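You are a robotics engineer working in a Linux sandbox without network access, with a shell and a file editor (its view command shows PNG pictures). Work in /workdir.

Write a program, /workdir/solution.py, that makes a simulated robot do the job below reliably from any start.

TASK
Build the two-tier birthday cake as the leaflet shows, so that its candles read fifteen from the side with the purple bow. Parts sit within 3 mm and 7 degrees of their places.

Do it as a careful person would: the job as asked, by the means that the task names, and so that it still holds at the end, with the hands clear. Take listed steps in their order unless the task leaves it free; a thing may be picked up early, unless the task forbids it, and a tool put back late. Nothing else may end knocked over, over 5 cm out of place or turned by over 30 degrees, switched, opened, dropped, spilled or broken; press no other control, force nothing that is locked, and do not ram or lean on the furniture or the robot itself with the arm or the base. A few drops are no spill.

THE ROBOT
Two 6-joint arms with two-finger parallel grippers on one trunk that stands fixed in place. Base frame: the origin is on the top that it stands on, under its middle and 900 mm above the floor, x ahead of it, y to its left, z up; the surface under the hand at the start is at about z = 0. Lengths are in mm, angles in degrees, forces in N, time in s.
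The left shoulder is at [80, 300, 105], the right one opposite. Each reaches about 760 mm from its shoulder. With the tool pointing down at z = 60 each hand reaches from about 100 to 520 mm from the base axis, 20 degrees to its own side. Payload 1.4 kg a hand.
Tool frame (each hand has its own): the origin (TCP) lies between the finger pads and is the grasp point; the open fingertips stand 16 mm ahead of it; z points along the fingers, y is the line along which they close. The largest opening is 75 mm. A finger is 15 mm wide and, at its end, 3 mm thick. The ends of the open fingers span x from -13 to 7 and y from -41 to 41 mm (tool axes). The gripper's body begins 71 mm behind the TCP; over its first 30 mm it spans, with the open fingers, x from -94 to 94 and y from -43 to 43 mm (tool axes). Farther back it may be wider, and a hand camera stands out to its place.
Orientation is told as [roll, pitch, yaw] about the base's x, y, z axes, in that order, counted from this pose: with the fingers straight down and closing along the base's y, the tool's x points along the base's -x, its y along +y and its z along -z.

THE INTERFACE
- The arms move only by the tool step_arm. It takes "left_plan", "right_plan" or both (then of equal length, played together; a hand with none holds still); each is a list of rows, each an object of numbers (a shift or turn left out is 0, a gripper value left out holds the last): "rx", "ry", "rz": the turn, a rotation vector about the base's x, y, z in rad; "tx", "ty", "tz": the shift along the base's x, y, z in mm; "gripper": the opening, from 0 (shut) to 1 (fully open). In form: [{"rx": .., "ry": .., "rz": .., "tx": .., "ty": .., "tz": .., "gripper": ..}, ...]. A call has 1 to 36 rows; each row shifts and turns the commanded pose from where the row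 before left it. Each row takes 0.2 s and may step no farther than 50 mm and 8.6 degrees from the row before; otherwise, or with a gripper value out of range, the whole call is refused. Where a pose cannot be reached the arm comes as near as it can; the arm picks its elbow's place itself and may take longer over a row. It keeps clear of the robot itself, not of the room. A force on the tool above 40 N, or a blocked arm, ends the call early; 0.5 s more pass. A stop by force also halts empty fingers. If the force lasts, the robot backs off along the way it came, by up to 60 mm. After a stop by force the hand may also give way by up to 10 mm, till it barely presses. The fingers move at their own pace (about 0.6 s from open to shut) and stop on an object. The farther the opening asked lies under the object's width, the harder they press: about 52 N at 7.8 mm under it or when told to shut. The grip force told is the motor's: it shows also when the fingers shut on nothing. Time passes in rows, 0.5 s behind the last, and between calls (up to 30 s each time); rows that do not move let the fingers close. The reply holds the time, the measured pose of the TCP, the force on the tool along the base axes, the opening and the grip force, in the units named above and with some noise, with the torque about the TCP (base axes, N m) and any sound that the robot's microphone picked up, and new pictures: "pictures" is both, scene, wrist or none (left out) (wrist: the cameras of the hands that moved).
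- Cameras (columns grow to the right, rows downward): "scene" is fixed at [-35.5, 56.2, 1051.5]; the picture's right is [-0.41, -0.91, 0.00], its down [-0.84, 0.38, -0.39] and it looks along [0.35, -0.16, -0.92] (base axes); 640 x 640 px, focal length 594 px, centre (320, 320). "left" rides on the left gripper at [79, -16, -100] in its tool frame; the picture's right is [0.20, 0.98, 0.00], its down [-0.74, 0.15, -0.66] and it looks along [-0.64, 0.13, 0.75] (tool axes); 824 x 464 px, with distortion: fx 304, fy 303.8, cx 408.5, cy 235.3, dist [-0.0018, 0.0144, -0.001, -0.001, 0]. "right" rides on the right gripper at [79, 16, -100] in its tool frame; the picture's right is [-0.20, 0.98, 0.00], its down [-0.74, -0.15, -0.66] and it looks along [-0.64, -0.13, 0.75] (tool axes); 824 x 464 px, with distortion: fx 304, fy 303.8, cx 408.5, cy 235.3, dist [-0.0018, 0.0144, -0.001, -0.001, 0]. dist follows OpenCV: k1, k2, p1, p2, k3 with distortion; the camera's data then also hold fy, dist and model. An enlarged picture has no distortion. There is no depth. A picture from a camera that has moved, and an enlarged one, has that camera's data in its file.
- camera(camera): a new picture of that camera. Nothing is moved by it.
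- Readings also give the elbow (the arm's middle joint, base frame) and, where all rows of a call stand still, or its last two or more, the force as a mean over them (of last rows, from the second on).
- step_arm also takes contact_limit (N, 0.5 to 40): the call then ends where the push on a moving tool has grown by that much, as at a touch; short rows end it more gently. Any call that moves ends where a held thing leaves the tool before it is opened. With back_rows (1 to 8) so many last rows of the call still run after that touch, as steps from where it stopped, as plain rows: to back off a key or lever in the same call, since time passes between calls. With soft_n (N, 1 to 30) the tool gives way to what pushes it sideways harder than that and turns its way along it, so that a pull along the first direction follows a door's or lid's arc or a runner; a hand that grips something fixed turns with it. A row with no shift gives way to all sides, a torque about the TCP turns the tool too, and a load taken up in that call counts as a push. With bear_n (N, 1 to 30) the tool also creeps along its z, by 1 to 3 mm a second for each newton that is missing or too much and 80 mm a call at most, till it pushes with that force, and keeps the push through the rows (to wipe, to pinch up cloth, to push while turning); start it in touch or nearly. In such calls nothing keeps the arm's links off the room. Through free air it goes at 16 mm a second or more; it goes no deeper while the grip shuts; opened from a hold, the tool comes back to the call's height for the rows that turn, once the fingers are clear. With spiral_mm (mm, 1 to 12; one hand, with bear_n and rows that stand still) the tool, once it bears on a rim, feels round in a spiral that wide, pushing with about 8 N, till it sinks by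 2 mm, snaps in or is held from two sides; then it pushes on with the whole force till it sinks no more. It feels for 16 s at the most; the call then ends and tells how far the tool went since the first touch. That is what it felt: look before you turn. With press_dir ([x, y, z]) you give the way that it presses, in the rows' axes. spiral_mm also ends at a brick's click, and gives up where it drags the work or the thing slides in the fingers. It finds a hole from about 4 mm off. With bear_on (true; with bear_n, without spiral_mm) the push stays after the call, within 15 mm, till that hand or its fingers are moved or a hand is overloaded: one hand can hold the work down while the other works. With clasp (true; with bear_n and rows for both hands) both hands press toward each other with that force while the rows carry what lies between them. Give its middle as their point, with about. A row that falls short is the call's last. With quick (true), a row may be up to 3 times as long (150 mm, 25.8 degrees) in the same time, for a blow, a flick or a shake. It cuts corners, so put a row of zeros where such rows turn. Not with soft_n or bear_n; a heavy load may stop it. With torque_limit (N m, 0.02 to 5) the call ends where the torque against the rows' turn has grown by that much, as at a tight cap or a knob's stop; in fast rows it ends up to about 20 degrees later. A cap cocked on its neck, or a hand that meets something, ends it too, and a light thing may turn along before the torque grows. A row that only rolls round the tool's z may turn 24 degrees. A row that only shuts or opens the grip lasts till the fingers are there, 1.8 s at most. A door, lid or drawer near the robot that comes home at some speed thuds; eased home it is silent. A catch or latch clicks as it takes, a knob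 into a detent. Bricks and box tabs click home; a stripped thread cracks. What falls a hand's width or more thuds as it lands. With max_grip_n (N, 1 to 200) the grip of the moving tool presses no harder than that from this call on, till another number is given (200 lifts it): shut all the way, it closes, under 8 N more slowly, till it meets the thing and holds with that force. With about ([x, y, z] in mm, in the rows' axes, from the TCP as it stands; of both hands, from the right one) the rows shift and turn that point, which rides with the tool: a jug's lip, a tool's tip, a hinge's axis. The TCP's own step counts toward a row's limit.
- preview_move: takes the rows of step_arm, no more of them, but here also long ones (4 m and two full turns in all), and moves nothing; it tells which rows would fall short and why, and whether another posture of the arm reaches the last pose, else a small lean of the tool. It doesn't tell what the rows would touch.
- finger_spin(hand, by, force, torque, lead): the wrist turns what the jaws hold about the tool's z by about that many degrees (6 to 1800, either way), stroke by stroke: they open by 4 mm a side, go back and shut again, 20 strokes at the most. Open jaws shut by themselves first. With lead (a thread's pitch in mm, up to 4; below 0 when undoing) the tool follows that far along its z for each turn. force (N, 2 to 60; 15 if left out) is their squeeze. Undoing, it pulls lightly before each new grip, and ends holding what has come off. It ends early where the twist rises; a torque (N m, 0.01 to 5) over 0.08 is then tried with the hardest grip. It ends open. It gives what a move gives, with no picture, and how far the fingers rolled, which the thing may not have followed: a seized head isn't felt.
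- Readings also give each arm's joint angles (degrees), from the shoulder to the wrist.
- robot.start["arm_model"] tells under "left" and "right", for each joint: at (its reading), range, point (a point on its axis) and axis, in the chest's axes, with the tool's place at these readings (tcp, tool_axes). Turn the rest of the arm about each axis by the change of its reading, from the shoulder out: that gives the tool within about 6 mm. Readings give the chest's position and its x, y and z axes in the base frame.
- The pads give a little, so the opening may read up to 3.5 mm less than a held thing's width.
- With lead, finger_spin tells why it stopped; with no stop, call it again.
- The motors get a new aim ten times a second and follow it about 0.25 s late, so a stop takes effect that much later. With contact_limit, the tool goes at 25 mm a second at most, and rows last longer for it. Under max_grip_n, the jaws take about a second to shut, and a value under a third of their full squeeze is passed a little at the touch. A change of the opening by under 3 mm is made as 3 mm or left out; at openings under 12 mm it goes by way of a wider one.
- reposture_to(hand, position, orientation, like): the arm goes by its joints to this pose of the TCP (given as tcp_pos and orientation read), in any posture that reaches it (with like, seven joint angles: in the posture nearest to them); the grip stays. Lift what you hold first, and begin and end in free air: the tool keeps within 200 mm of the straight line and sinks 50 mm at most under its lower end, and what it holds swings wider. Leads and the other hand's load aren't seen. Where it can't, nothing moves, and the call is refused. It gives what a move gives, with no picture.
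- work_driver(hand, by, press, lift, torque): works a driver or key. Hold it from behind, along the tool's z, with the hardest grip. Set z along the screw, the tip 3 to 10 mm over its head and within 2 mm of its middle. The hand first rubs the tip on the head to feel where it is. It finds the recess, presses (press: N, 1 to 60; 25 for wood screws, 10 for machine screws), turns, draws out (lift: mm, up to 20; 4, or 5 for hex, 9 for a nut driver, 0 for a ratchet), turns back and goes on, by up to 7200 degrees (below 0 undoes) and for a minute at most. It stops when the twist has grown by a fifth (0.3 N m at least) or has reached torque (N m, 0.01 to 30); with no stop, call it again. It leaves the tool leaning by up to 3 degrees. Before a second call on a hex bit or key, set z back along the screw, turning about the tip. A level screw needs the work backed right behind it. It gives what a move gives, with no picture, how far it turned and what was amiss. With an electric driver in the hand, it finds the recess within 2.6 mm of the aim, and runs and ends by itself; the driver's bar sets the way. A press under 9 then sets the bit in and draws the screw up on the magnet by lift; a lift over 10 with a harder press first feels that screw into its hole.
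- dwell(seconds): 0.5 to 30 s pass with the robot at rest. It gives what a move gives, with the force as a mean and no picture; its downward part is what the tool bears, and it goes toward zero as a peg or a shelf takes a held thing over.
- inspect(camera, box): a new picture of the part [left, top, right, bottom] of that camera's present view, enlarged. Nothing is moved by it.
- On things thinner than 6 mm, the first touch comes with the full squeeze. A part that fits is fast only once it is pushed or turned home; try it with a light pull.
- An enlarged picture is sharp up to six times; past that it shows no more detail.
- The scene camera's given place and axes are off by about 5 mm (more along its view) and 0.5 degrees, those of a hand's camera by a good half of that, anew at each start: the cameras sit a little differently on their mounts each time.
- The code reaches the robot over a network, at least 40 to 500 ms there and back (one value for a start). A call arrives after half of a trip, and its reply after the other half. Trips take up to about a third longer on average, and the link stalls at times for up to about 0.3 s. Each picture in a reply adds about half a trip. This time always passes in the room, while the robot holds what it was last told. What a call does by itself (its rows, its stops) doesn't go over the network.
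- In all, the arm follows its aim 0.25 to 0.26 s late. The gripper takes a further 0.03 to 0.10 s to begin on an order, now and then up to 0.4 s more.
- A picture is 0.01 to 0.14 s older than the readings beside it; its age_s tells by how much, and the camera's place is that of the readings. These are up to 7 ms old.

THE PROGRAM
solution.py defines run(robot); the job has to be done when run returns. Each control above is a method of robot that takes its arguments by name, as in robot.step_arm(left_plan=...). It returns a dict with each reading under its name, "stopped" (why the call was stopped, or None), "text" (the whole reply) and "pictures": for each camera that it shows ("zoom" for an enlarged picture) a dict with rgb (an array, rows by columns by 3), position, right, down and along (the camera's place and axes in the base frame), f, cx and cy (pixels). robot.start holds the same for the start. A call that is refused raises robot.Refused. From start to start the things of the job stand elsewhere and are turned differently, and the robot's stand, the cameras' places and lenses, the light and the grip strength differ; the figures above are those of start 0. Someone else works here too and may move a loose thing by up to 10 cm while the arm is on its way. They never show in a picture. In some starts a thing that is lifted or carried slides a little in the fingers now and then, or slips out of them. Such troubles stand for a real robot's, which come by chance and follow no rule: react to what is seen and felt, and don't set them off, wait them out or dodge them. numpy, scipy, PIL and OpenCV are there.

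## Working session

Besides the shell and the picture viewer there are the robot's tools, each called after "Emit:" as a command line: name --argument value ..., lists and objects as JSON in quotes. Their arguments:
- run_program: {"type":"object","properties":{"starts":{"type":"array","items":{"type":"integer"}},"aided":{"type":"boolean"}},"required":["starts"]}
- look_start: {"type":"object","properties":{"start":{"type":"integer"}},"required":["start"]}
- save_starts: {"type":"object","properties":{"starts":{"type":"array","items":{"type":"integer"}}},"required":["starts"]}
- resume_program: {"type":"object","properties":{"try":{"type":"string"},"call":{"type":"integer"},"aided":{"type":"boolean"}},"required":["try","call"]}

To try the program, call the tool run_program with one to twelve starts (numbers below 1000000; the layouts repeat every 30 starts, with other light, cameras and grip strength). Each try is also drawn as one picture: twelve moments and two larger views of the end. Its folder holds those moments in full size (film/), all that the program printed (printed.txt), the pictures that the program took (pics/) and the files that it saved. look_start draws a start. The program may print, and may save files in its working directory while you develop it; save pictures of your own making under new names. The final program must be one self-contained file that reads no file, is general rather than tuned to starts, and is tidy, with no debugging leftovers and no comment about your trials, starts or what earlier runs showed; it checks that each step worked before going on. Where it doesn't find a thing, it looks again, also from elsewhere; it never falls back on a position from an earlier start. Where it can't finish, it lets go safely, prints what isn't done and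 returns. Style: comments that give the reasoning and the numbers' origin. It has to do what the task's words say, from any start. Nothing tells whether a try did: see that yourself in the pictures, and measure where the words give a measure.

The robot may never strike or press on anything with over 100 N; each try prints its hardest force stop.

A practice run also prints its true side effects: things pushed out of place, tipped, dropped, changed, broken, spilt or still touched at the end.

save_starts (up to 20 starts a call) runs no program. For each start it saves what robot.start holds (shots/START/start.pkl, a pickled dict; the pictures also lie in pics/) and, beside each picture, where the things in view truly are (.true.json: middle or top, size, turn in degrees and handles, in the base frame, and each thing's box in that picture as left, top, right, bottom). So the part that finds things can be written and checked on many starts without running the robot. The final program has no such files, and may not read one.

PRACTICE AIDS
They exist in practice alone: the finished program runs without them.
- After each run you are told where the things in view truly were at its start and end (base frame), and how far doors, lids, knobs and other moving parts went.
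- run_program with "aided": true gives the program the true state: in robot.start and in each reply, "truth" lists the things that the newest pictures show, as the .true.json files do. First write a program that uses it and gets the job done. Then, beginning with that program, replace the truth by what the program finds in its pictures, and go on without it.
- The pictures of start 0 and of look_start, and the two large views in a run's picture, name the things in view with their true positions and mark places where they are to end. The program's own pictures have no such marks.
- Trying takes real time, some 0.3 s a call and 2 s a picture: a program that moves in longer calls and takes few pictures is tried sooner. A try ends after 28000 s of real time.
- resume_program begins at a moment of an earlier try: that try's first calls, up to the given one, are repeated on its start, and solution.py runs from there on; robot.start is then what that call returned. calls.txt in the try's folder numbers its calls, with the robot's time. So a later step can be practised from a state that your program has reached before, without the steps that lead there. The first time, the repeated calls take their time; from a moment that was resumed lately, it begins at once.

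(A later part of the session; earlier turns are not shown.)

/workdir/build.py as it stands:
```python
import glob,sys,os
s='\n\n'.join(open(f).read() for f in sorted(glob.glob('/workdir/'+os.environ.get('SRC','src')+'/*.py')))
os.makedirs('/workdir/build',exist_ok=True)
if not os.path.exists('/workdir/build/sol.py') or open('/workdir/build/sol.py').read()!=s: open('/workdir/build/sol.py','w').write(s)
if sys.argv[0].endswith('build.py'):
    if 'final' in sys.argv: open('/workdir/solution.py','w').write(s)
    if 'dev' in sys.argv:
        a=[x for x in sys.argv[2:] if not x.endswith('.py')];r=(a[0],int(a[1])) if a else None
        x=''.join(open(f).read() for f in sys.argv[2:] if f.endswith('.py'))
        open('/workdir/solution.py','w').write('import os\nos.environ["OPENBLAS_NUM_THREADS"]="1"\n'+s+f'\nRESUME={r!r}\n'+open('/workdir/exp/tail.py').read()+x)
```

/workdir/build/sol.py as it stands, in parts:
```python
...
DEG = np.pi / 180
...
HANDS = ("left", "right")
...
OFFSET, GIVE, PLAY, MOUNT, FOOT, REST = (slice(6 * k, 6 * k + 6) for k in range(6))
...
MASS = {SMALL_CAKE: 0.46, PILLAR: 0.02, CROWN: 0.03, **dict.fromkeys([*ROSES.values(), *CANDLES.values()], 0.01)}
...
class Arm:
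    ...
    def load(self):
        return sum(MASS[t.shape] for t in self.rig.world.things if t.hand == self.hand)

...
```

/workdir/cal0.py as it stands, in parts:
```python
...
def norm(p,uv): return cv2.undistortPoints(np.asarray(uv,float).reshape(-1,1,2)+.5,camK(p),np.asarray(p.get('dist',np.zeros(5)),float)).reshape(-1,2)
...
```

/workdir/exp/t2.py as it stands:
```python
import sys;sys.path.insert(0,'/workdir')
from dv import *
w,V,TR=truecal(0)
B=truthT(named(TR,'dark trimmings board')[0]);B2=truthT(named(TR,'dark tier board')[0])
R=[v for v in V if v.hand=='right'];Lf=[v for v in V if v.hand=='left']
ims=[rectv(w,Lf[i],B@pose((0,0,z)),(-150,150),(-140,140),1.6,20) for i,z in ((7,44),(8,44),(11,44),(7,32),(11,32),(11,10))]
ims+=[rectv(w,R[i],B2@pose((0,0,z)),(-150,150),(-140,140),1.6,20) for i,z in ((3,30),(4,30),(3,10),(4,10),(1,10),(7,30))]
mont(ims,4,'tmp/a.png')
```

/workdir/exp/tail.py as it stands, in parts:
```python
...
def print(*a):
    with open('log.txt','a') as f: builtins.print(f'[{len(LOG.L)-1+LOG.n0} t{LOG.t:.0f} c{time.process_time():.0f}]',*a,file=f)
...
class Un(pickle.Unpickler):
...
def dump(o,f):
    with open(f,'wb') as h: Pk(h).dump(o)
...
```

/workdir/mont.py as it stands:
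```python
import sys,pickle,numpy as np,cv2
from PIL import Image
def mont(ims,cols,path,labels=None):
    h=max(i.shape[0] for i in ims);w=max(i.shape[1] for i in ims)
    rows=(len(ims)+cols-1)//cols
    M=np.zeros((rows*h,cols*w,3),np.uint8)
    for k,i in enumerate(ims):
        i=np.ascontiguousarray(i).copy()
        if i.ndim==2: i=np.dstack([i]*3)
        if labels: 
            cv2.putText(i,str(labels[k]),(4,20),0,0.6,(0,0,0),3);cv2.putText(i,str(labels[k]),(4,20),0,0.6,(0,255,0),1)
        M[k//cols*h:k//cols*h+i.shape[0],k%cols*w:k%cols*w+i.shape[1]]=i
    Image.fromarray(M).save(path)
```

```bash
cd /workdir; grep -v "  see" runs/027_start198/log.txt | awk '{n=substr($1,2)+0; if(n>=560&&n<=1010)print}' | cut -c1-150 | head -120
```

```text
[568 t1004 c101] poke (array([ 1.7,  2.5, -0.5]), [-2.3, -3.9, -4.1]) (0s)
[570 t1006 c101] gauge pw doubt 0.40 (0s)
[576 t1011 c101] gauge pw doubt 0.41 (0s)
[576 t1011 c101] SETBACK the small cake sits otherwise in the fingers than was planned for
[578 t1013 c101] the small cake sits otherwise in the fingers than was planned for
[579 t1015 c101] checkpoint 579
[579 t1015 c101] plan_held small cake right cost 0.5 w11 z87 lean 33 at None (0s)
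[583 t1019 c101] change_side True (0s)
[585 t1021 c102] gauge pw doubt 0.48 (0s)
[589 t1025 c102] gauge pw doubt 0.44 (0s)
[591 t1028 c102] poke (array([ 1. ,  1.4, -0.6]), [-3.0, -2.9, -3.1]) (0s)
[593 t1030 c103] gauge pw doubt 0.45 (0s)
[599 t1035 c104] refind 0.67 (1s)
[599 t1035 c104] gauge pw doubt 0.46 (2s)
[601 t1039 c104] poke (array([ 2.1,  3.8, -1.1]), [-2.5, -2.8, -2.8]) (0s)
[603 t1041 c105] gauge pw doubt 0.42 (0s)
[609 t1047 c105] gauge pw doubt 0.44 (0s)
[614 t1053 c105] poke (array([1.4, 4.2, 0.1]), [-2.7, -3.1, -3.4]) (0s)
[616 t1055 c105] gauge pw doubt 0.45 (0s)
[622 t1060 c106] refind 0.67 (1s)
[622 t1060 c106] gauge pw doubt 0.43 (1s)
[626 t1066 c106] poke (array([ 2.6,  2. , -0.5]), [-1.2, -2.9, -4.4]) (0s)
[628 t1068 c107] gauge pw doubt 0.45 (0s)
[634 t1073 c108] refind 0.64 (1s)
[634 t1073 c108] gauge pw doubt 0.44 (1s)
[642 t1084 c108] poke (array([ 0.3,  1.8, -0.4]), [-2.2, -2.8, -5.0]) (0s)
[644 t1086 c108] gauge pw doubt 0.45 (0s)
[644 t1086 c108] let go [1.5 0.9 8. ] [-2.6, -2.0, -4.6]
[650 t1093 c109] sits small cake True [-0.1 -0.6 -0.1] tilt 0.3 yaw 0.4
[650 t1093 c109] sits small cake True [-0.1 -0.6 -0.1] tilt 0.3 yaw 0.4
[650 t1093 c109] sits small cake True [-0.1 -0.6 -0.1] tilt 0.3 yaw 0.4
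[650 t1093 c109] checkpoint 650
[650 t1093 c109] plan_pick crown right cost 2.6 w36 z63 lean 40 at None from [ 230. -458.    9.] tilt 1 (1s)
[660 t1111 c110] shut (36.3, 21.7) (0s)
[663 t1115 c110] gauge g (0s)
[663 t1115 c110] plan_held crown right cost 0.4 w38 z62 lean 39 at None (0s)
[668 t1127 c110] change_side True (0s)
[670 t1129 c110] gauge g doubt 0.42 (0s)
[674 t1132 c110] gauge g doubt 0.48 (0s)
[676 t1135 c110] poke (array([ 1. ,  0.6, -5.8]), [-1.4, -1.6, -1.6]) (0s)
[686 t1144 c111] gauge g doubt 0.54 (0s)
[688 t1146 c111] let go [0.2 0.5 1.2] [1.3, 0.0, 4.7]
[694 t1152 c111] sits crown True [ 0.7 -0.   1.2] tilt 1.1 
[694 t1152 c111] sits crown True [ 0.7 -0.   1.2] tilt 1.1 
[694 t1152 c111] sits crown True [ 0.7 -0.   1.2] tilt 1.1 
[694 t1152 c111] checkpoint 694
[694 t1152 c112] plan_pick candle 1 left cost 19.3 w12 z42 lean 50 at None from [ 169. -270.   11.] tilt 1 (0s)
[695 t1152 c113] refused left [-56.   4.  91.  76.  -5.   7.] row 23: the arm would meet the other arm; short by 6.0 mm and 4.0 degrees; anoth
[711 t1184 c113] shut (11.4, 23.0) (0s)
[714 t1188 c113] refind 0.67 (0s)
[714 t1188 c113] gauge p (0s)
[714 t1188 c114] plan_held candle 1 right cost 19.5 w4 z-1 lean 150 at [360. 253. 126.] (0s)
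[722 t1211 c114] gauge p (0s)
[725 t1214 c114] gauge p (0s)
[729 t1220 c114] shut (3.2, 26.9) (0s)
[734 t1226 c115] gauge p (0s)
[734 t1226 c115] plan_held candle 1 left cost 13.1 w9 z34 lean 100 at [301.  59. 241.] (0s)
[741 t1241 c115] gauge p (0s)
[745 t1245 c115] gauge p (0s)
[751 t1253 c115] shut (22.4, 25.4) (0s)
[751 t1253 c115] SETBACK the fingers missed the candle 1
[754 t1257 c115] the fingers missed the candle 1
[755 t1258 c115] checkpoint 755
[755 t1258 c116] plan_held candle 1 left cost 16.0 w9 z34 lean 100 at [353. 233. 178.] (0s)
[763 t1275 c116] gauge p (0s)
[767 t1279 c116] gauge p (0s)
[772 t1286 c116] shut (0.0, 20.4) (0s)
[772 t1286 c116] SETBACK the fingers missed the candle 1
[775 t1290 c116] the fingers missed the candle 1
[776 t1291 c116] checkpoint 776
[776 t1291 c116] plan_held candle 1 left cost 13.5 w9 z34 lean 100 at [324. 238. 142.] (0s)
[782 t1302 c116] gauge p (0s)
[785 t1304 c117] gauge p (0s)
[791 t1313 c117] shut (0.0, 0.0) (0s)
[791 t1313 c117] SETBACK the fingers missed the candle 1
[794 t1317 c117] the fingers missed the candle 1
[795 t1318 c117] checkpoint 795
[795 t1318 c117] plan_held candle 1 left cost 16.3 w9 z34 lean 100 at [327.  76. 241.] (1s)
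[801 t1330 c117] gauge p (0s)
[804 t1332 c118] gauge p (0s)
[810 t1340 c118] shut (22.5, 21.8) (0s)
[810 t1340 c118] SETBACK the fingers missed the candle 1
[813 t1348 c118] the fingers missed the candle 1
[814 t1350 c118] checkpoint 814
[814 t1350 c118] plan_held candle 1 left cost 18.5 w9 z34 lean 100 at [291.  90. 180.] (0s)
[820 t1362 c118] gauge p (0s)
[825 t1367 c118] gauge p (0s)
[828 t1371 c118] shut (22.4, 25.1) (0s)
[828 t1371 c118] SETBACK the fingers missed the candle 1
[831 t1375 c118] the fingers missed the candle 1
[832 t1377 c118] checkpoint 832
[832 t1377 c119] plan_held candle 1 left cost 12.8 w9 z34 lean 100 at [341. 117. 154.] (0s)
[840 t1394 c119] gauge p (0s)
[844 t1398 c119] gauge p (0s)
[849 t1404 c119] shut (22.4, 24.9) (0s)
[849 t1404 c119] SETBACK the fingers missed the candle 1
[852 t1408 c119] the fingers missed the candle 1
[853 t1409 c119] checkpoint 853
[853 t1409 c119] plan_held candle 1 left cost 15.1 w9 z34 lean 100 at [324.  68. 231.] (0s)
[859 t1416 c119] gauge p (0s)
[862 t1420 c119] gauge p (0s)
[868 t1427 c119] shut (22.4, 25.2) (0s)
[868 t1427 c119] SETBACK the fingers missed the candle 1
[871 t1431 c119] the fingers missed the candle 1
[872 t1432 c119] checkpoint 872
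[872 t1432 c120] plan_held candle 1 left cost 15.1 w9 z34 lean 100 at [357. 177. 159.] (0s)
[878 t1442 c120] gauge p (0s)
[883 t1447 c120] gauge p (0s)
[886 t1451 c120] shut (22.4, 25.5) (0s)
[886 t1451 c120] SETBACK the fingers missed the candle 1
[889 t1455 c120] the fingers missed the candle 1
[890 t1456 c120] checkpoint 890
[890 t1456 c120] plan_held candle 1 left cost 13.6 w9 z34 lean 100 at [271.  58. 246.] (0s)
[896 t1470 c121] gauge p (0s)
[900 t1474 c121] gauge p (0s)
[905 t1480 c121] shut (22.4, 23.4) (0s)
[905 t1480 c121] SETBACK the fingers missed the candle 1
[908 t1484 c121] the fingers missed the candle 1
[909 t1486 c121] checkpoint 909
[909 t1486 c121] plan_held candle 1 left cost 14.0 w9 z34 lean 100 at [288. 156. 149.] (0s)
```

```bash
cd /workdir; grep -v "  see" runs/027_start200/log.txt | awk '{n=substr($1,2)+0; if(n>=630&&n<=900)print}' | cut -c1-150 | head -50; ls runs/027_start200/*.pkl
```

```text
[633 t1227 c94] poke (array([ 2.5,  2. , -0.5]), [-2.4, -1.8, -3.2]) (0s)
[635 t1229 c94] gauge pw doubt 0.41 (0s)
[641 t1235 c94] gauge pw doubt 0.38 (0s)
[644 t1239 c94] poke (array([ 2.8,  3.1, -0.7]), [-1.5, -2.0, -2.4]) (0s)
[646 t1241 c95] gauge pw doubt 0.38 (0s)
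[652 t1247 c95] gauge pw doubt 0.37 (0s)
[652 t1247 c95] SETBACK the small cake sits otherwise in the fingers than was planned for
[654 t1249 c95] the small cake sits otherwise in the fingers than was planned for
[655 t1251 c95] checkpoint 655
[655 t1251 c95] plan_held small cake right cost 0.5 w11 z92 lean 33 at None (0s)
[659 t1257 c95] change_side True (0s)
[661 t1259 c95] gauge pw doubt 0.41 (0s)
[665 t1263 c97] refind 0.74 (1s)
[665 t1263 c97] gauge pw doubt 0.38 (1s)
[674 t1276 c97] poke (array([ 2.4,  1.6, -0.4]), [-3.5, -1.3, -2.5]) (0s)
[676 t1278 c97] gauge pw doubt 0.38 (0s)
[682 t1284 c97] gauge pw doubt 0.37 (0s)
[689 t1293 c97] poke (array([ 4.4,  3.2, -1.7]), [-2.2, -3.0, -4.4]) (0s)
[691 t1295 c98] gauge pw doubt 0.37 (0s)
[697 t1301 c98] gauge pw doubt 0.36 (0s)
[702 t1308 c98] poke (array([ 2.4,  1.9, -0.9]), [-1.9, -0.8, -2.0]) (0s)
[704 t1310 c98] gauge pw doubt 0.37 (0s)
[704 t1310 c98] let go [1.6 0.  8.2] [-1.5, -1.7, -2.8]
[710 t1318 c99] sits small cake True [-2.2 -0.8 -0.1] tilt 1.7 yaw -1.4
[710 t1318 c99] sits small cake True [-2.2 -0.8 -0.1] tilt 1.7 yaw -1.4
[710 t1318 c99] sits small cake True [-2.2 -0.8 -0.1] tilt 1.7 yaw -1.4
[710 t1318 c99] checkpoint 710
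[710 t1318 c99] plan_pick crown right cost 3.6 w31 z52 lean 80 at None from [ 153. -560.   10.] tilt 84 (0s)
[721 t1341 c99] shut (32.8, 23.0) (0s)
[724 t1344 c99] gauge g (0s)
[724 t1344 c100] plan_held crown right cost 1.0 w35 z52 lean 78 at None (0s)
[729 t1360 c100] change_side True (0s)
[731 t1362 c100] gauge g doubt 0.79 (0s)
[734 t1372 c100] change_side True (0s)
[736 t1375 c100] gauge g doubt 0.35 (0s)
[740 t1379 c101] gauge g doubt 0.57 (0s)
[743 t1390 c101] change_side True (0s)
[745 t1392 c101] gauge g doubt 0.27 (0s)
[748 t1396 c101] poke (array([ 1.5,  1. , -6.4]), [-1.6, -0.6, -2.1]) (0s)
[762 t1410 c101] gauge g doubt 0.32 (0s)
[762 t1410 c101] let go [ 0.8 -0.3  1.2] [0.7, 0.2, 1.4]
[768 t1418 c101] sits crown True [ 0.8 -0.5  1.1] tilt 0.6 
[768 t1418 c101] sits crown True [ 0.8 -0.5  1.1] tilt 0.6 
[768 t1418 c101] sits crown True [ 0.8 -0.5  1.1] tilt 0.6 
[768 t1418 c101] checkpoint 768
[768 t1418 c102] plan_pick candle 1 left cost inf w12 z28 lean 170 at None from [ 185. -355.   11.] tilt 1 (0s)
[768 t1418 c103] plan_pick candle 5 right cost 15.0 w12 z66 lean 20 at None from [ 188. -430.   11.] tilt 2 (1s)
[778 t1438 c103] shut (11.5, 23.5) (0s)
[781 t1441 c103] gauge p (0s)
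[781 t1441 c103] plan_held candle 5 left cost 14.4 w12 z26 lean 90 at [215. 121. 232.] (0s)
runs/027_start200/ck1010.pkl
runs/027_start200/ck1026.pkl
runs/027_start200/ck1046.pkl
runs/027_start200/ck1066.pkl
runs/027_start200/ck1086.pkl
runs/027_start200/ck1102.pkl
runs/027_start200/ck125.pkl
runs/027_start200/ck168.pkl
runs/027_start200/ck211.pkl
runs/027_start200/ck233.pkl
runs/027_start200/ck260.pkl
runs/027_start200/ck318.pkl
runs/027_start200/ck407.pkl
runs/027_start200/ck479.pkl
runs/027_start200/ck558.pkl
runs/027_start200/ck590.pkl
runs/027_start200/ck655.pkl
runs/027_start200/ck710.pkl
runs/027_start200/ck72.pkl
runs/027_start200/ck768.pkl
runs/027_start200/ck901.pkl
runs/027_start200/ck923.pkl
runs/027_start200/ck944.pkl
runs/027_start200/ck958.pkl
runs/027_start200/ck974.pkl
runs/027_start200/ck994.pkl
runs/027_start200/log.pkl
```

```bash
cd /workdir; grep -l "plan_pick" *.py tmp/*.py | xargs ls -lt | head; cat dv.py
```

```text
-rw-r--r-- 1 agent agent 137046 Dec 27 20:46 tmp/final_now.py
-rw-r--r-- 1 agent agent    784 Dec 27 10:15 tmp/t2.py
# development helpers
import os,sys,glob,json,pickle,time,subprocess
os.environ.setdefault('OMP_NUM_THREADS','1');os.environ.setdefault('OPENBLAS_NUM_THREADS','1')
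exec(open('/workdir/build.py').read(),{})
sys.path.insert(0,'/workdir/build');sys.path.insert(0,'/workdir')
import sol
from sol import *
from PIL import Image
from mont import mont
np.set_printoptions(linewidth=220,suppress=True,precision=2)
def loadrun(run):
    d=f'/workdir/runs/{run}';L=pickle.load(open(d+'/log.pkl','rb'));fs={}
    for f in sorted(glob.glob(d+'/pics/*.png'),key=lambda f:int(os.path.basename(f).split('_')[0])):
        fs.setdefault(os.path.basename(f)[:-4].split('_',1)[1],[]).append(f)
    for n,k,r in L:
        for c,p in r['pictures'].items():
            f=fs[c].pop(0)
            if 'rgb' not in p: p['rgb']=np.array(Image.open(f).convert('RGB'))
    return L
SURV=[0,1,32,5,6,9,10,11,12,18,20,24]
def tool_reading(r,h): return pose(r[h+'_tcp_pos'],Rotation.from_euler('xyz',r[h+'_orientation'],degrees=True).as_matrix()@TOOL_DOWN)
def views_of(L):
    V=[];st={};T={}
    for n,k,r in L:
        for t in r.get('truth',[]): T[(t['name'],tuple(t['centre']))]=t
        if 'left_tcp_pos' in r:
            for h in HANDS:
                q=inverse(h,tool_reading(r,h));tr=np.zeros(6)
                if h in st: tr=np.clip(st[h].travel+(q-st[h].q)/(.5*DEG),-1,1)
                st[h]=ArmState(q,tr,r[h+'_gripper_width'])
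        for c,p in r['pictures'].items():
            if c in HANDS: V.append(View(c,p,dict(st)))
    return V,list(T.values())
def draw(view,lines,im=None,s=1):
    im=cv2.resize(view.rgb,None,fx=s,fy=s,interpolation=cv2.INTER_CUBIC) if im is None else im
    if lines is not None:
        for p,n,e,t in zip(lines.pixels,lines.normals,lines.edges,lines.trust):
            a=(p+.5)*s-.5;cv2.circle(im,(int(a[0]*16),int(a[1]*16)),int(16*max(.6,s/3)),(0,255,0) if t>.6 else (255,0,0),-1,cv2.LINE_AA,4)
    return im
def crop(view,lines,size=300,pad=12):
    lo=lines.pixels.min(0);hi=lines.pixels.max(0);c=(lo+hi)/2;w=(hi-lo).max()/2+pad;s=size/(2*w)
    M=np.array([[s,0,size/2-s*c[0]],[0,s,size/2-s*c[1]]]);im=cv2.warpAffine(view.rgb,M,(size,size),flags=cv2.INTER_CUBIC)
    for p,t in zip(lines.pixels,lines.trust):
        a=M@np.r_[p,1];cv2.circle(im,(int(a[0]*16),int(a[1]*16)),20,(0,255,0) if t>.6 else (255,0,255),-1,cv2.LINE_AA,4)
    return im
def truthT(t,dz=0): return pose((t['centre'][0],t['centre'][1],dz),rot(2,(t['yaw']-90)*DEG))
def named(TR,n): return [t for t in TR if t['name']==n]
def rectv(w,v,T,xr,yr,s=2,g=10,gain=1.3,axes=(0,1)):
    xs=np.arange(xr[0],xr[1],1/s);ys=np.arange(yr[1],yr[0],-1/s)
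    X=T[:3,3]+xs[None,:,None]*T[:3,axes[0]]+ys[:,None,None]*T[:3,axes[1]]
    u=v.pixels(apply(inv(w.camera(v)),X));im=cv2.remap(v.rgb,u.astype(np.float32),None,cv2.INTER_CUBIC)
    im=(255*(im/255.)**(1/gain)).astype(np.uint8);o=im.copy()
    for x in range(int(np.ceil(xr[0]/g))*g,int(xr[1]),g): a=int(round((x-xr[0])*s));cv2.line(o,(a,0),(a,9999),(0,255,255),1)
    for y in range(int(np.ceil(yr[0]/g))*g,int(yr[1]),g): a=int(round((yr[1]-y)*s));cv2.line(o,(0,a),(9999,a),(0,255,255),1)
    im=cv2.addWeighted(im,.7,o,.3,0);gg=g*(1 if g*s>34 else 2)
    for x in range(int(np.ceil(xr[0]/gg))*gg,int(xr[1]),gg): cv2.putText(im,str(x),(int((x-xr[0])*s)+1,11),0,.38,(255,255,0),1)
    for y in range(int(np.ceil(yr[0]/gg))*gg,int(yr[1]),gg): cv2.putText(im,str(y),(1,int((yr[1]-y)*s)-1),0,.38,(255,255,0),1)
    return im

def surveyed(s):
    V,TR=views_of(loadrun(f'007_start{s}'));w=World(V[0].arms);w.arms=V[-1].arms;cake=find_landmarks(w,V)
    tt=[truthT(named(TR,n)[0]) for n in ('large pink cake','dark trimmings board','dark tier board','leaflet')]
    cake.T=quarter_turn_nearest(cake.T,tt[0])
    a=np.array([complex(*T[:2,3]) for T in tt]);b=np.array([complex(*t.T[:2,3]) for t in w.things[:4]])
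    r=((b-b.mean())*np.conj(a-a.mean())).sum();r/=abs(r);o=b.mean()-r*a.mean()
    w.G=pose((o.real,o.imag,0),rot(2,np.angle(r)));w.tt=tt   # true frame -> estimated frame
    return w,V,TR
ALL={x.name:x for x in (BIG_CAKE,LEAFLET,*BOARDS.values(),*STATIONS,BOTTLE)}
def loadw(f):
    w,V,TR=pickle.load(open(f,'rb'))
    for t in w.things: t.shape=ALL[t.shape.name]
    return w,V,TR
def lean(G): return int(round(np.arctan2(G[2,0],-G[2,2])/DEG))
```

```bash
cd /workdir; cat tmp/t2.py; ls tmp/*.pkl | head -40; ls shots | head -50 | tr '\n' ' '; python3 - <<'E'
import json,glob
f=sorted(glob.glob('/workdir/shots/7/**/*.true.json',recursive=True))
print(f)
for t in json.load(open(f[-1]))[:40] if isinstance(json.load(open(f[-1])),list) else json.load(open(f[-1])).items(): print(str(t)[:200])
E
```

```text
from rp import *
LOG=None
def worlds():
    for s in SURV:
        w,V,TR=loadw(f'tmp/p{s}.pkl');yield s,w
    for f in sorted(glob.glob('runs/014_*/job.pkl')):
        yield int(f.split('start')[1].split('/')[0]),Un(open(f,'rb')).load().world
if __name__=='__main__':
  for s,w in worlds():
    w.shunned={h:[] for h in HANDS}
    sm=w.named(SMALL_CAKE)[0];big=w.named(BIG_CAKE)[0];seat=big.T@pose((0,0,134));t=time.time()
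    for p,(x,y) in zip(w.named(PILLAR),PILLAR_HOLES): p.T=big.T@pose((x,y,48))
    p=plan_pick(w,[sm],seat)
    print(s,big.T[:2,3].round(),round(np.arctan2(big.T[1,0],big.T[0,0])/DEG),p.hand,'%.1f'%p.cost,None if p.hand is None else round(np.arccos(-p.grip[2,2])/DEG),None if p.hand is None else p.grip[:3,3].round(),p.at is not None,'%.0fs'%(time.time()-t))
tmp/ba.pkl
tmp/ds_017_start84.pkl
tmp/ds_017_start85.pkl
tmp/ds_017_start86.pkl
tmp/ds_017_start87.pkl
tmp/ds_017_start88.pkl
tmp/ds_017_start89.pkl
tmp/ds_017_start90.pkl
tmp/ds_017_start91.pkl
tmp/ds_017_start92.pkl
tmp/ds_017_start93.pkl
tmp/ds_017_start94.pkl
tmp/ds_017_start95.pkl
tmp/fe_017_start84.pkl
tmp/fe_017_start85.pkl
tmp/fe_017_start86.pkl
tmp/fe_017_start87.pkl
tmp/fe_017_start88.pkl
tmp/fe_017_start89.pkl
tmp/fe_017_start90.pkl
tmp/fe_017_start91.pkl
tmp/fe_017_start92.pkl
tmp/fe_017_start93.pkl
tmp/fe_017_start94.pkl
tmp/fe_017_start95.pkl
tmp/obs14.pkl
tmp/obs21.pkl
tmp/obs22.pkl
tmp/p0.pkl
tmp/p1.pkl
tmp/p10.pkl
tmp/p11.pkl
tmp/p12.pkl
tmp/p18.pkl
tmp/p20.pkl
tmp/p24.pkl
tmp/p32.pkl
tmp/p5.pkl
tmp/p6.pkl
tmp/p9.pkl
0 1 10 11 12 13 14 15 16 17 18 19 20 21 22 23 24 25 26 27 28 29 3 32 4 5 6 7 8 9 ['/workdir/shots/7/pics/000_left.true.json', '/workdir/shots/7/pics/000_right.true.json', '/workdir/shots/7/pics/000_scene.true.json']
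('time_s', 0.0)
('things', [{'name': 'large pink cake', 'centre': [274.0, -170.0, 40.0], 'size': [240.0, 240.0, 80.0], 'yaw': 88.0, 'tilt': 0, 'foot_top_z': [0.0, 80.0], 'box': [286, 335, 400, 416]}, {'name': 'white 
```

```bash
cd /workdir; python3 - <<'E'
import json,glob
for s in (7,):
  for t in json.load(open(f'/workdir/shots/{s}/pics/000_scene.true.json'))['things']: print({k:v for k,v in t.items() if k!='box'})
for s in [0,1,32]+list(range(3,30)):
    T={}
    for c in ('scene','left','right'):
        for t in json.load(open(f'/workdir/shots/{s}/pics/000_{c}.true.json'))['things']: T[(t['name'],tuple(t['centre']))]=t
    T=list(T.values());g=lambda n:[(tuple(int(x) for x in t['centre']),int(t['yaw']),t['tilt']) for t in T if n in t['name']]
    print(s,g('large'),g('one c'),g('five c'),g('crown'),g('tier b')[0][1], [x for x in g('rose')+g('pillar') if x[2]>20])
E
```

```text
{'name': 'large pink cake', 'centre': [274.0, -170.0, 40.0], 'size': [240.0, 240.0, 80.0], 'yaw': 88.0, 'tilt': 0, 'foot_top_z': [0.0, 80.0]}
{'name': 'white cake pillar', 'centre': [425.0, 123.0, 57.0], 'size': [24.0, 24.0, 94.0], 'yaw': 72.0, 'tilt': 0, 'foot_top_z': [10.0, 104.0]}
{'name': 'white cake pillar', 'centre': [552.0, 114.0, 57.0], 'size': [24.0, 24.0, 94.0], 'yaw': -10.0, 'tilt': 0, 'foot_top_z': [10.0, 104.0]}
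{'name': 'white cake pillar', 'centre': [267.0, 186.0, 47.0], 'size': [24.0, 24.0, 94.0], 'yaw': -145.0, 'tilt': 0, 'foot_top_z': [0.0, 94.0]}
{'name': 'white cake pillar', 'centre': [546.0, 27.0, 57.0], 'size': [24.0, 24.0, 94.0], 'yaw': -54.0, 'tilt': 0, 'foot_top_z': [10.0, 104.0]}
{'name': 'red rose pick', 'centre': [615.0, 109.0, 15.0], 'size': [32.0, 32.0, 48.0], 'yaw': -141.0, 'tilt': 90, 'foot_top_z': [-4.0, 35.0]}
{'name': 'red rose pick', 'centre': [437.0, 182.0, 34.0], 'size': [32.0, 32.0, 48.0], 'yaw': -163.0, 'tilt': 180, 'foot_top_z': [10.0, 58.0]}
{'name': 'yellow rose pick', 'centre': [420.0, 4.0, 22.0], 'size': [32.0, 32.0, 48.0], 'yaw': 13.0, 'tilt': 137, 'foot_top_z': [-11.0, 55.0]}
{'name': 'small pink cake', 'centre': [312.0, -430.0, 73.0], 'size': [148.0, 148.0, 102.0], 'yaw': -88.0, 'tilt': 0, 'foot_top_z': [22.0, 124.0]}
{'name': 'purple one candle', 'centre': [165.0, -370.0, 44.0], 'size': [23.0, 12.0, 64.0], 'yaw': -88.0, 'tilt': 0, 'foot_top_z': [12.0, 76.0]}
{'name': 'purple five candle', 'centre': [167.0, -445.0, 44.0], 'size': [23.0, 12.0, 64.0], 'yaw': -88.0, 'tilt': 0, 'foot_top_z': [12.0, 76.0]}
{'name': 'gold crown topper', 'centre': [231.0, -571.0, 45.0], 'size': [38.0, 38.0, 70.0], 'yaw': -40.0, 'tilt': 0, 'foot_top_z': [10.0, 80.0]}
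{'name': 'water bottle cap', 'centre': [382.0, 312.0, 7.0], 'size': [32.0, 32.0, 14.0], 'yaw': -90.0, 'tilt': 0, 'foot_top_z': [0.0, 14.0]}
{'name': 'leaflet', 'centre': [526.0, -237.0, 133.0], 'size': [420.0, 193.0, 265.0], 'yaw': -90.0, 'tilt': 0, 'foot_top_z': [0.0, 265.0]}
{'name': 'dark trimmings board', 'centre': [418.0, 155.0, 22.0], 'size': [260.0, 280.0, 44.0], 'yaw': -90.0, 'tilt': 0, 'foot_top_z': [0.0, 44.0]}
{'name': 'dark tier board', 'centre': [267.0, -451.0, 15.0], 'size': [260.0, 280.0, 30.0], 'yaw': -88.0, 'tilt': 0, 'foot_top_z': [0.0, 30.0]}
0 [((272, -93, 40), -89, 0)] [((191, -321, 44), -91, 0)] [] [((114, -428, 14), -47, 83)] -91 [((416, 313, 21), -92, 65), ((426, 209, 21), 84, 65), ((492, 58, 11), 77, 65), ((438, -5, 11), 163, 65), ((561, 84, 18), -80, 84)]
1 [((291, 61, 40), -93, 0)] [((167, -199, 44), -86, 0)] [((172, -273, 44), -86, 0)] [((239, -127, 19), -6, 92)] -86 [((667, 291, 11), -38, 65), ((520, 175, 14), 21, 65), ((438, 268, 32), 166, 137), ((602, 355, 12), -116, 90), ((552, 425, 20), 95, 100)]
32 [((291, 67, 40), -93, 0)] [((166, -153, 44), -84, 0)] [((173, -227, 44), -84, 0)] [((127, -101, 35), 34, 0)] -84 [((157, 327, 22), -138, 137), ((407, 377, 21), -144, 65), ((182, 232, 22), -95, 137), ((514, 370, 34), -43, 180)]
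3 [((203, -19, 40), 0, 0)] [((186, -259, 44), -89, 0)] [((188, -334, 44), -89, 0)] [] -89 [((175, 356, 11), -67, 65), ((427, 241, 32), 178, 137), ((558, 143, 17), -28, 48), ((406, 334, 21), 126, 65)]Traceback (most recent call last):
  File "<stdin>", line 9, in <module>
IndexError: list index out of range
```

```bash
cd /workdir; cat > tmp/mktruth.py <<'E'
import json,glob,pickle,re,collections
import numpy as np
OUT={}
for s in [0,1,32]+list(range(3,30)):
    T={}
    for c in ('scene','left','right'):
        for t in json.load(open(f'/workdir/shots/{s}/pics/000_{c}.true.json'))['things']: T[(t['name'],tuple(t['centre']))]=t
    OUT[s%30]=T
for f in glob.glob('runs/*/log.pkl'):
    s=int(f.split('start')[1].split('/')[0])%30
    if int(f[5:8])<7: continue
    try: L=pickle.load(open(f,'rb'))
    except Exception as e: continue
    if not isinstance(L,list) or len(L)<30 or L[0][2]['time']>1: continue
    for n,k,r in L[:60]:
        for t in r.get('truth',[]):
            if not any(u['name']==t['name'] and np.linalg.norm(np.subtract(u['centre'],t['centre']))<15 for u in OUT[s].values()):
                lim={'white cake pillar':4,'red rose pick':2,'yellow rose pick':2}.get(t['name'],1)
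                if sum(u['name']==t['name'] for u in OUT[s].values())<lim: OUT[s][(t['name'],tuple(t['centre']))]=t
OUT={s:list(T.values()) for s,T in OUT.items()}
pickle.dump(OUT,open('tmp/truth30.pkl','wb'))
for s in range(30):
    T=OUT[s];g=lambda n:[(*(int(x) for x in t['centre']),int(t['yaw']),t['tilt']) for t in T if n in t['name']]
    print(s,g('large')[0][:2],g('large')[0][3],'1',[x[:2] for x in g('one c')],'5',[x[:2] for x in g('five c')],'cr',g('crown'),'b',[x[3] for x in g('tier b')],len(g('rose')),len(g('pillar')))
E
python3 tmp/mktruth.py
```

```text
0 (272, -93) -89 1 [(191, -321)] 5 [(190, -396)] cr [(114, -428, 14, -47, 83)] b [-91] 4 4
1 (291, 61) -93 1 [(167, -199)] 5 [(172, -273)] cr [(239, -127, 19, -6, 92)] b [-86] 4 4
2 (291, 67) -93 1 [(166, -153)] 5 [(173, -227)] cr [(127, -101, 35, 34, 0)] b [-84] 4 4
3 (203, -19) 0 1 [(186, -259)] 5 [(188, -334)] cr [(153, -467, 45, 124, 0)] b [-89] 4 4
4 (275, -122) -94 1 [(169, -366)] 5 [(166, -441)] cr [(233, -549, 45, -25, 0)] b [-92] 4 4
5 (293, -148) -171 1 [(186, -386)] 5 [(180, -460)] cr [(303, -581, 45, 60, 0)] b [-95] 4 4
6 (276, -161) -97 1 [(193, -361)] 5 [(193, -435)] cr [(181, -572, 45, 11, 0)] b [-90] 4 4
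7 (274, -170) 88 1 [(165, -370)] 5 [(167, -445)] cr [(231, -571, 45, -40, 0)] b [-88] 4 4
8 (240, 28) -93 1 [(193, -161)] 5 [(193, -235)] cr [(245, -369, 45, 30, 0)] b [-90] 4 4
9 (276, 32) -87 1 [(168, -235)] 5 [(171, -310)] cr [(194, -154, 14, -179, 83)] b [-87] 4 4
10 (283, -143) -91 1 [(190, -373)] 5 [(190, -448)] cr [(163, -526, 45, -157, 0)] b [-90] 4 4
11 (303, -101) -89 1 [(188, -302)] 5 [(187, -376)] cr [(149, -486, 45, 4, 0)] b [-91] 4 4
12 (274, -68) -88 1 [(193, -261)] 5 [(193, -335)] cr [(118, -464, 14, -97, 83)] b [-90] 4 4
13 (303, -39) -95 1 [(187, -291)] 5 [(190, -366)] cr [(165, -434, 45, 106, 0)] b [-88] 4 4
14 (300, -61) -93 1 [(168, -279)] 5 [(165, -354)] cr [(222, -467, 45, -147, 0)] b [-92] 4 4
15 (273, -147) 175 1 [(186, -348)] 5 [(185, -423)] cr [(273, -551, 45, 150, 0)] b [-91] 4 4
16 (252, -66) -91 1 [(187, -272)] 5 [(190, -347)] cr [(176, -483, 45, 173, 0)] b [-88] 4 4
17 (213, -51) -178 1 [(189, -279)] 5 [(187, -354)] cr [(169, -475, 45, 92, 0)] b [-91] 4 4
18 (298, -30) -178 1 [(171, -272)] 5 [(176, -347)] cr [(231, -460, 45, 40, 0)] b [-86] 4 4
19 (305, -159) -85 1 [(191, -416)] 5 [(192, -491)] cr [(117, -471, 14, 84, 83)] b [-89] 4 4
20 (272, -149) 95 1 [(184, -353)] 5 [(187, -428)] cr [(118, -560, 14, 2, 83)] b [-88] 4 4
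21 (267, -27) -96 1 [(176, -258)] 5 [(181, -333)] cr [(207, -176, 14, 159, 83)] b [-86] 4 4
22 (255, -159) -93 1 [(193, -361)] 5 [(193, -435)] cr [(168, -565, 45, 146, 0)] b [-90] 4 4
23 (223, -29) -97 1 [(172, -268)] 5 [(176, -343)] cr [(179, -397, 45, -17, 0)] b [-87] 4 4
24 (250, -147) -88 1 [(171, -395)] 5 [(180, -469)] cr [(337, -319, 20, 12, 92)] b [-83] 4 4
25 (283, -154) -88 1 [(192, -343)] 5 [(190, -418)] cr [(187, -605, 14, 155, 83)] b [-92] 4 4
26 (213, 5) -88 1 [(176, -255)] 5 [(182, -330)] cr [(272, -199, 20, -169, 92)] b [-86] 4 4
27 (259, -166) -94 1 [(192, -356)] 5 [(190, -431)] cr [(128, -514, 19, 84, 92)] b [-92] 4 4
28 (276, -125) -88 1 [(194, -342)] 5 [(194, -417)] cr [(209, -540, 45, 22, 0)] b [-90] 4 4
29 (231, -54) 81 1 [(190, -278)] 5 [(190, -353)] cr [(310, -470, 45, -12, 0)] b [-90] 4 4
```

```bash
cd /workdir; cat > tmp/conv.py <<'E'
import sys;sys.path.insert(0,'/workdir')
from rp import *
LOG=None
TR=pickle.load(open('tmp/truth30.pkl','rb'))
for d in sorted(glob.glob('runs/027_*'))[:7]:
    s=int(d.split('start')[1])%30
    f=sorted(glob.glob(d+'/ck*.pkl'),key=lambda f:int(f.split('ck')[1][:-4]))[0]
    w=Un(open(f,'rb')).load().world
    for t in w.things:
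        c=(t.T@t.shape.middle)[:3,3]
        u=min(TR[s],key=lambda u:np.linalg.norm(u['centre']-c))
        if u['tilt']>20 or t.shape not in MASS and d.endswith('181'): print(s,t.shape.name,(c-u['centre']).round(),u['tilt'],round(np.arccos(t.T[2,2])/DEG),u['yaw'],round(np.arctan2(t.T[1,2],t.T[0,2])/DEG) if u['tilt'] else round(np.arctan2(t.T[1,0],t.T[0,0])/DEG),t.T[2,3].round())
    print({h:(w.errors[h][OFFSET]/DEG).round(1).tolist() for h in HANDS})
print([ (t['name'],t['centre']) for t in TR[1] if 'bott' in t['name']])
E
python3 tmp/conv.py
```

```text
1 large cake [-1. -0.  0.] 0 0 -93.0 177 0.0
1 trimmings board [-1.  0. -0.] 0 0 -90.0 -180 -0.0
1 tier board [ 0. -1. -0.] 0 0 -86.0 -176 -0.0
1 leaflet [-1.  0. -0.] 0 0 -90.0 -180 0.0
1 bottle [-4.  8.  0.] 0 0 -98.0 0 0.0
1 yellow rose [-2. -0. -0.] 137 137 166.0 5 49.0
1 red rose [-1.  2. -0.] 65 57 -38.0 -79 -2.0
1 pillar [-2.  1.  2.] 90 90 -116.0 -26 14.0
1 pillar [-1.  1. -1.] 100 100 95.0 20 27.0
1 crown [ 0.  0. -0.] 92 93 -6.0 83 20.0
{'left': [-0.2, 0.3, -1.2, 3.7, 1.3, -1.0], 'right': [-0.1, 0.4, -1.0, 2.2, 1.0, 4.5]}
3 yellow rose [-2.  0.  2.] 65 69 126.0 42 14.0
3 yellow rose [-3. -3. -3.] 48 19 -28.0 -126 -8.0
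3 red rose [-0.  2. -1.] 137 137 178.0 -102 48.0
3 red rose [ 0. -0. -5.] 65 57 -67.0 20 -7.0
3 pillar [-1.  1. -1.] 90 90 92.0 -178 11.0
{'left': [-0.6, 0.2, -0.3, 2.8, 3.1, 0.8], 'right': [0.8, -0.4, -0.9, -0.8, -2.4, 2.0]}
4 yellow rose [-2. -1.  1.] 90 89 -30.0 60 15.0
4 yellow rose [ 1.  0. -1.] 48 46 87.0 146 -0.0
4 red rose [-0.  1. -2.] 65 63 125.0 -139 9.0
{'left': [-0.8, 0.2, -0.2, 1.4, 3.6, 1.9], 'right': [0.7, -0.1, -0.5, 1.2, -1.4, -2.3]}
5 yellow rose [-1. -2. -0.] 137 137 24.0 104 39.0
5 yellow rose [-0.  0. -0.] 90 93 -11.0 -102 16.0
5 red rose [-0. -3.  1.] 137 136 18.0 97 40.0
5 red rose [-1.  0. -3.] 48 48 -162.0 -85 -2.0
5 pillar [-1. -0.  0.] 100 99 -75.0 2 28.0
5 pillar [ 1. -1. -2.] 67 67 -93.0 -180 13.0
{'left': [-0.5, -0.2, -0.5, -1.8, 1.6, 1.5], 'right': [0.9, -0.9, -1.1, -2.2, -2.0, -3.9]}
7 yellow rose [ 1. -1.  1.] 137 135 13.0 68 40.0
7 yellow rose [2. 1. 0.] 65 62 -3.0 -116 0.0
7 red rose [ 2. -0.  0.] 180 179 -163.0 -121 58.0
7 red rose [ 1. -1.  3.] 90 89 -141.0 130 17.0
{'left': [-0.1, -0.3, -1.4, -1.3, 0.1, -2.9], 'right': [0.4, 0.1, -1.3, 3.2, -0.5, 5.7]}
10 yellow rose [1. 2. 0.] 137 135 -72.0 -173 39.0
10 yellow rose [ 0.  1. -0.] 90 90 -160.0 110 15.0
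10 red rose [-1.  4. -0.] 65 64 61.0 -86 1.0
10 red rose [-1.  1.  0.] 180 179 175.0 -174 58.0
10 pillar [-1.  1. -0.] 97 97 6.0 131 26.0
10 pillar [-0.  1. -1.] 100 100 -46.0 -177 28.0
{'left': [-0.3, 0.4, -0.7, -0.0, 0.7, 3.0], 'right': [0.6, -0.5, -0.2, -2.3, -2.0, 1.8]}
15 yellow rose [-0.  0. -1.] 48 47 -120.0 -21 -0.0
15 yellow rose [ 3. -1. -1.] 65 63 -126.0 140 -0.0
15 red rose [ 2.  0. -0.] 65 64 166.0 -129 0.0
15 red rose [ 3. -0.  1.] 65 66 57.0 141 2.0
{'left': [0.1, 0.2, -1.0, 1.4, -0.7, 0.4], 'right': [0.5, 0.2, -0.8, 1.5, -0.9, 1.8]}
[('water bottle cap', [382.0, 512.0, 7.0]), ('water bottle', [678.0, 404.0, 106.0])]
```

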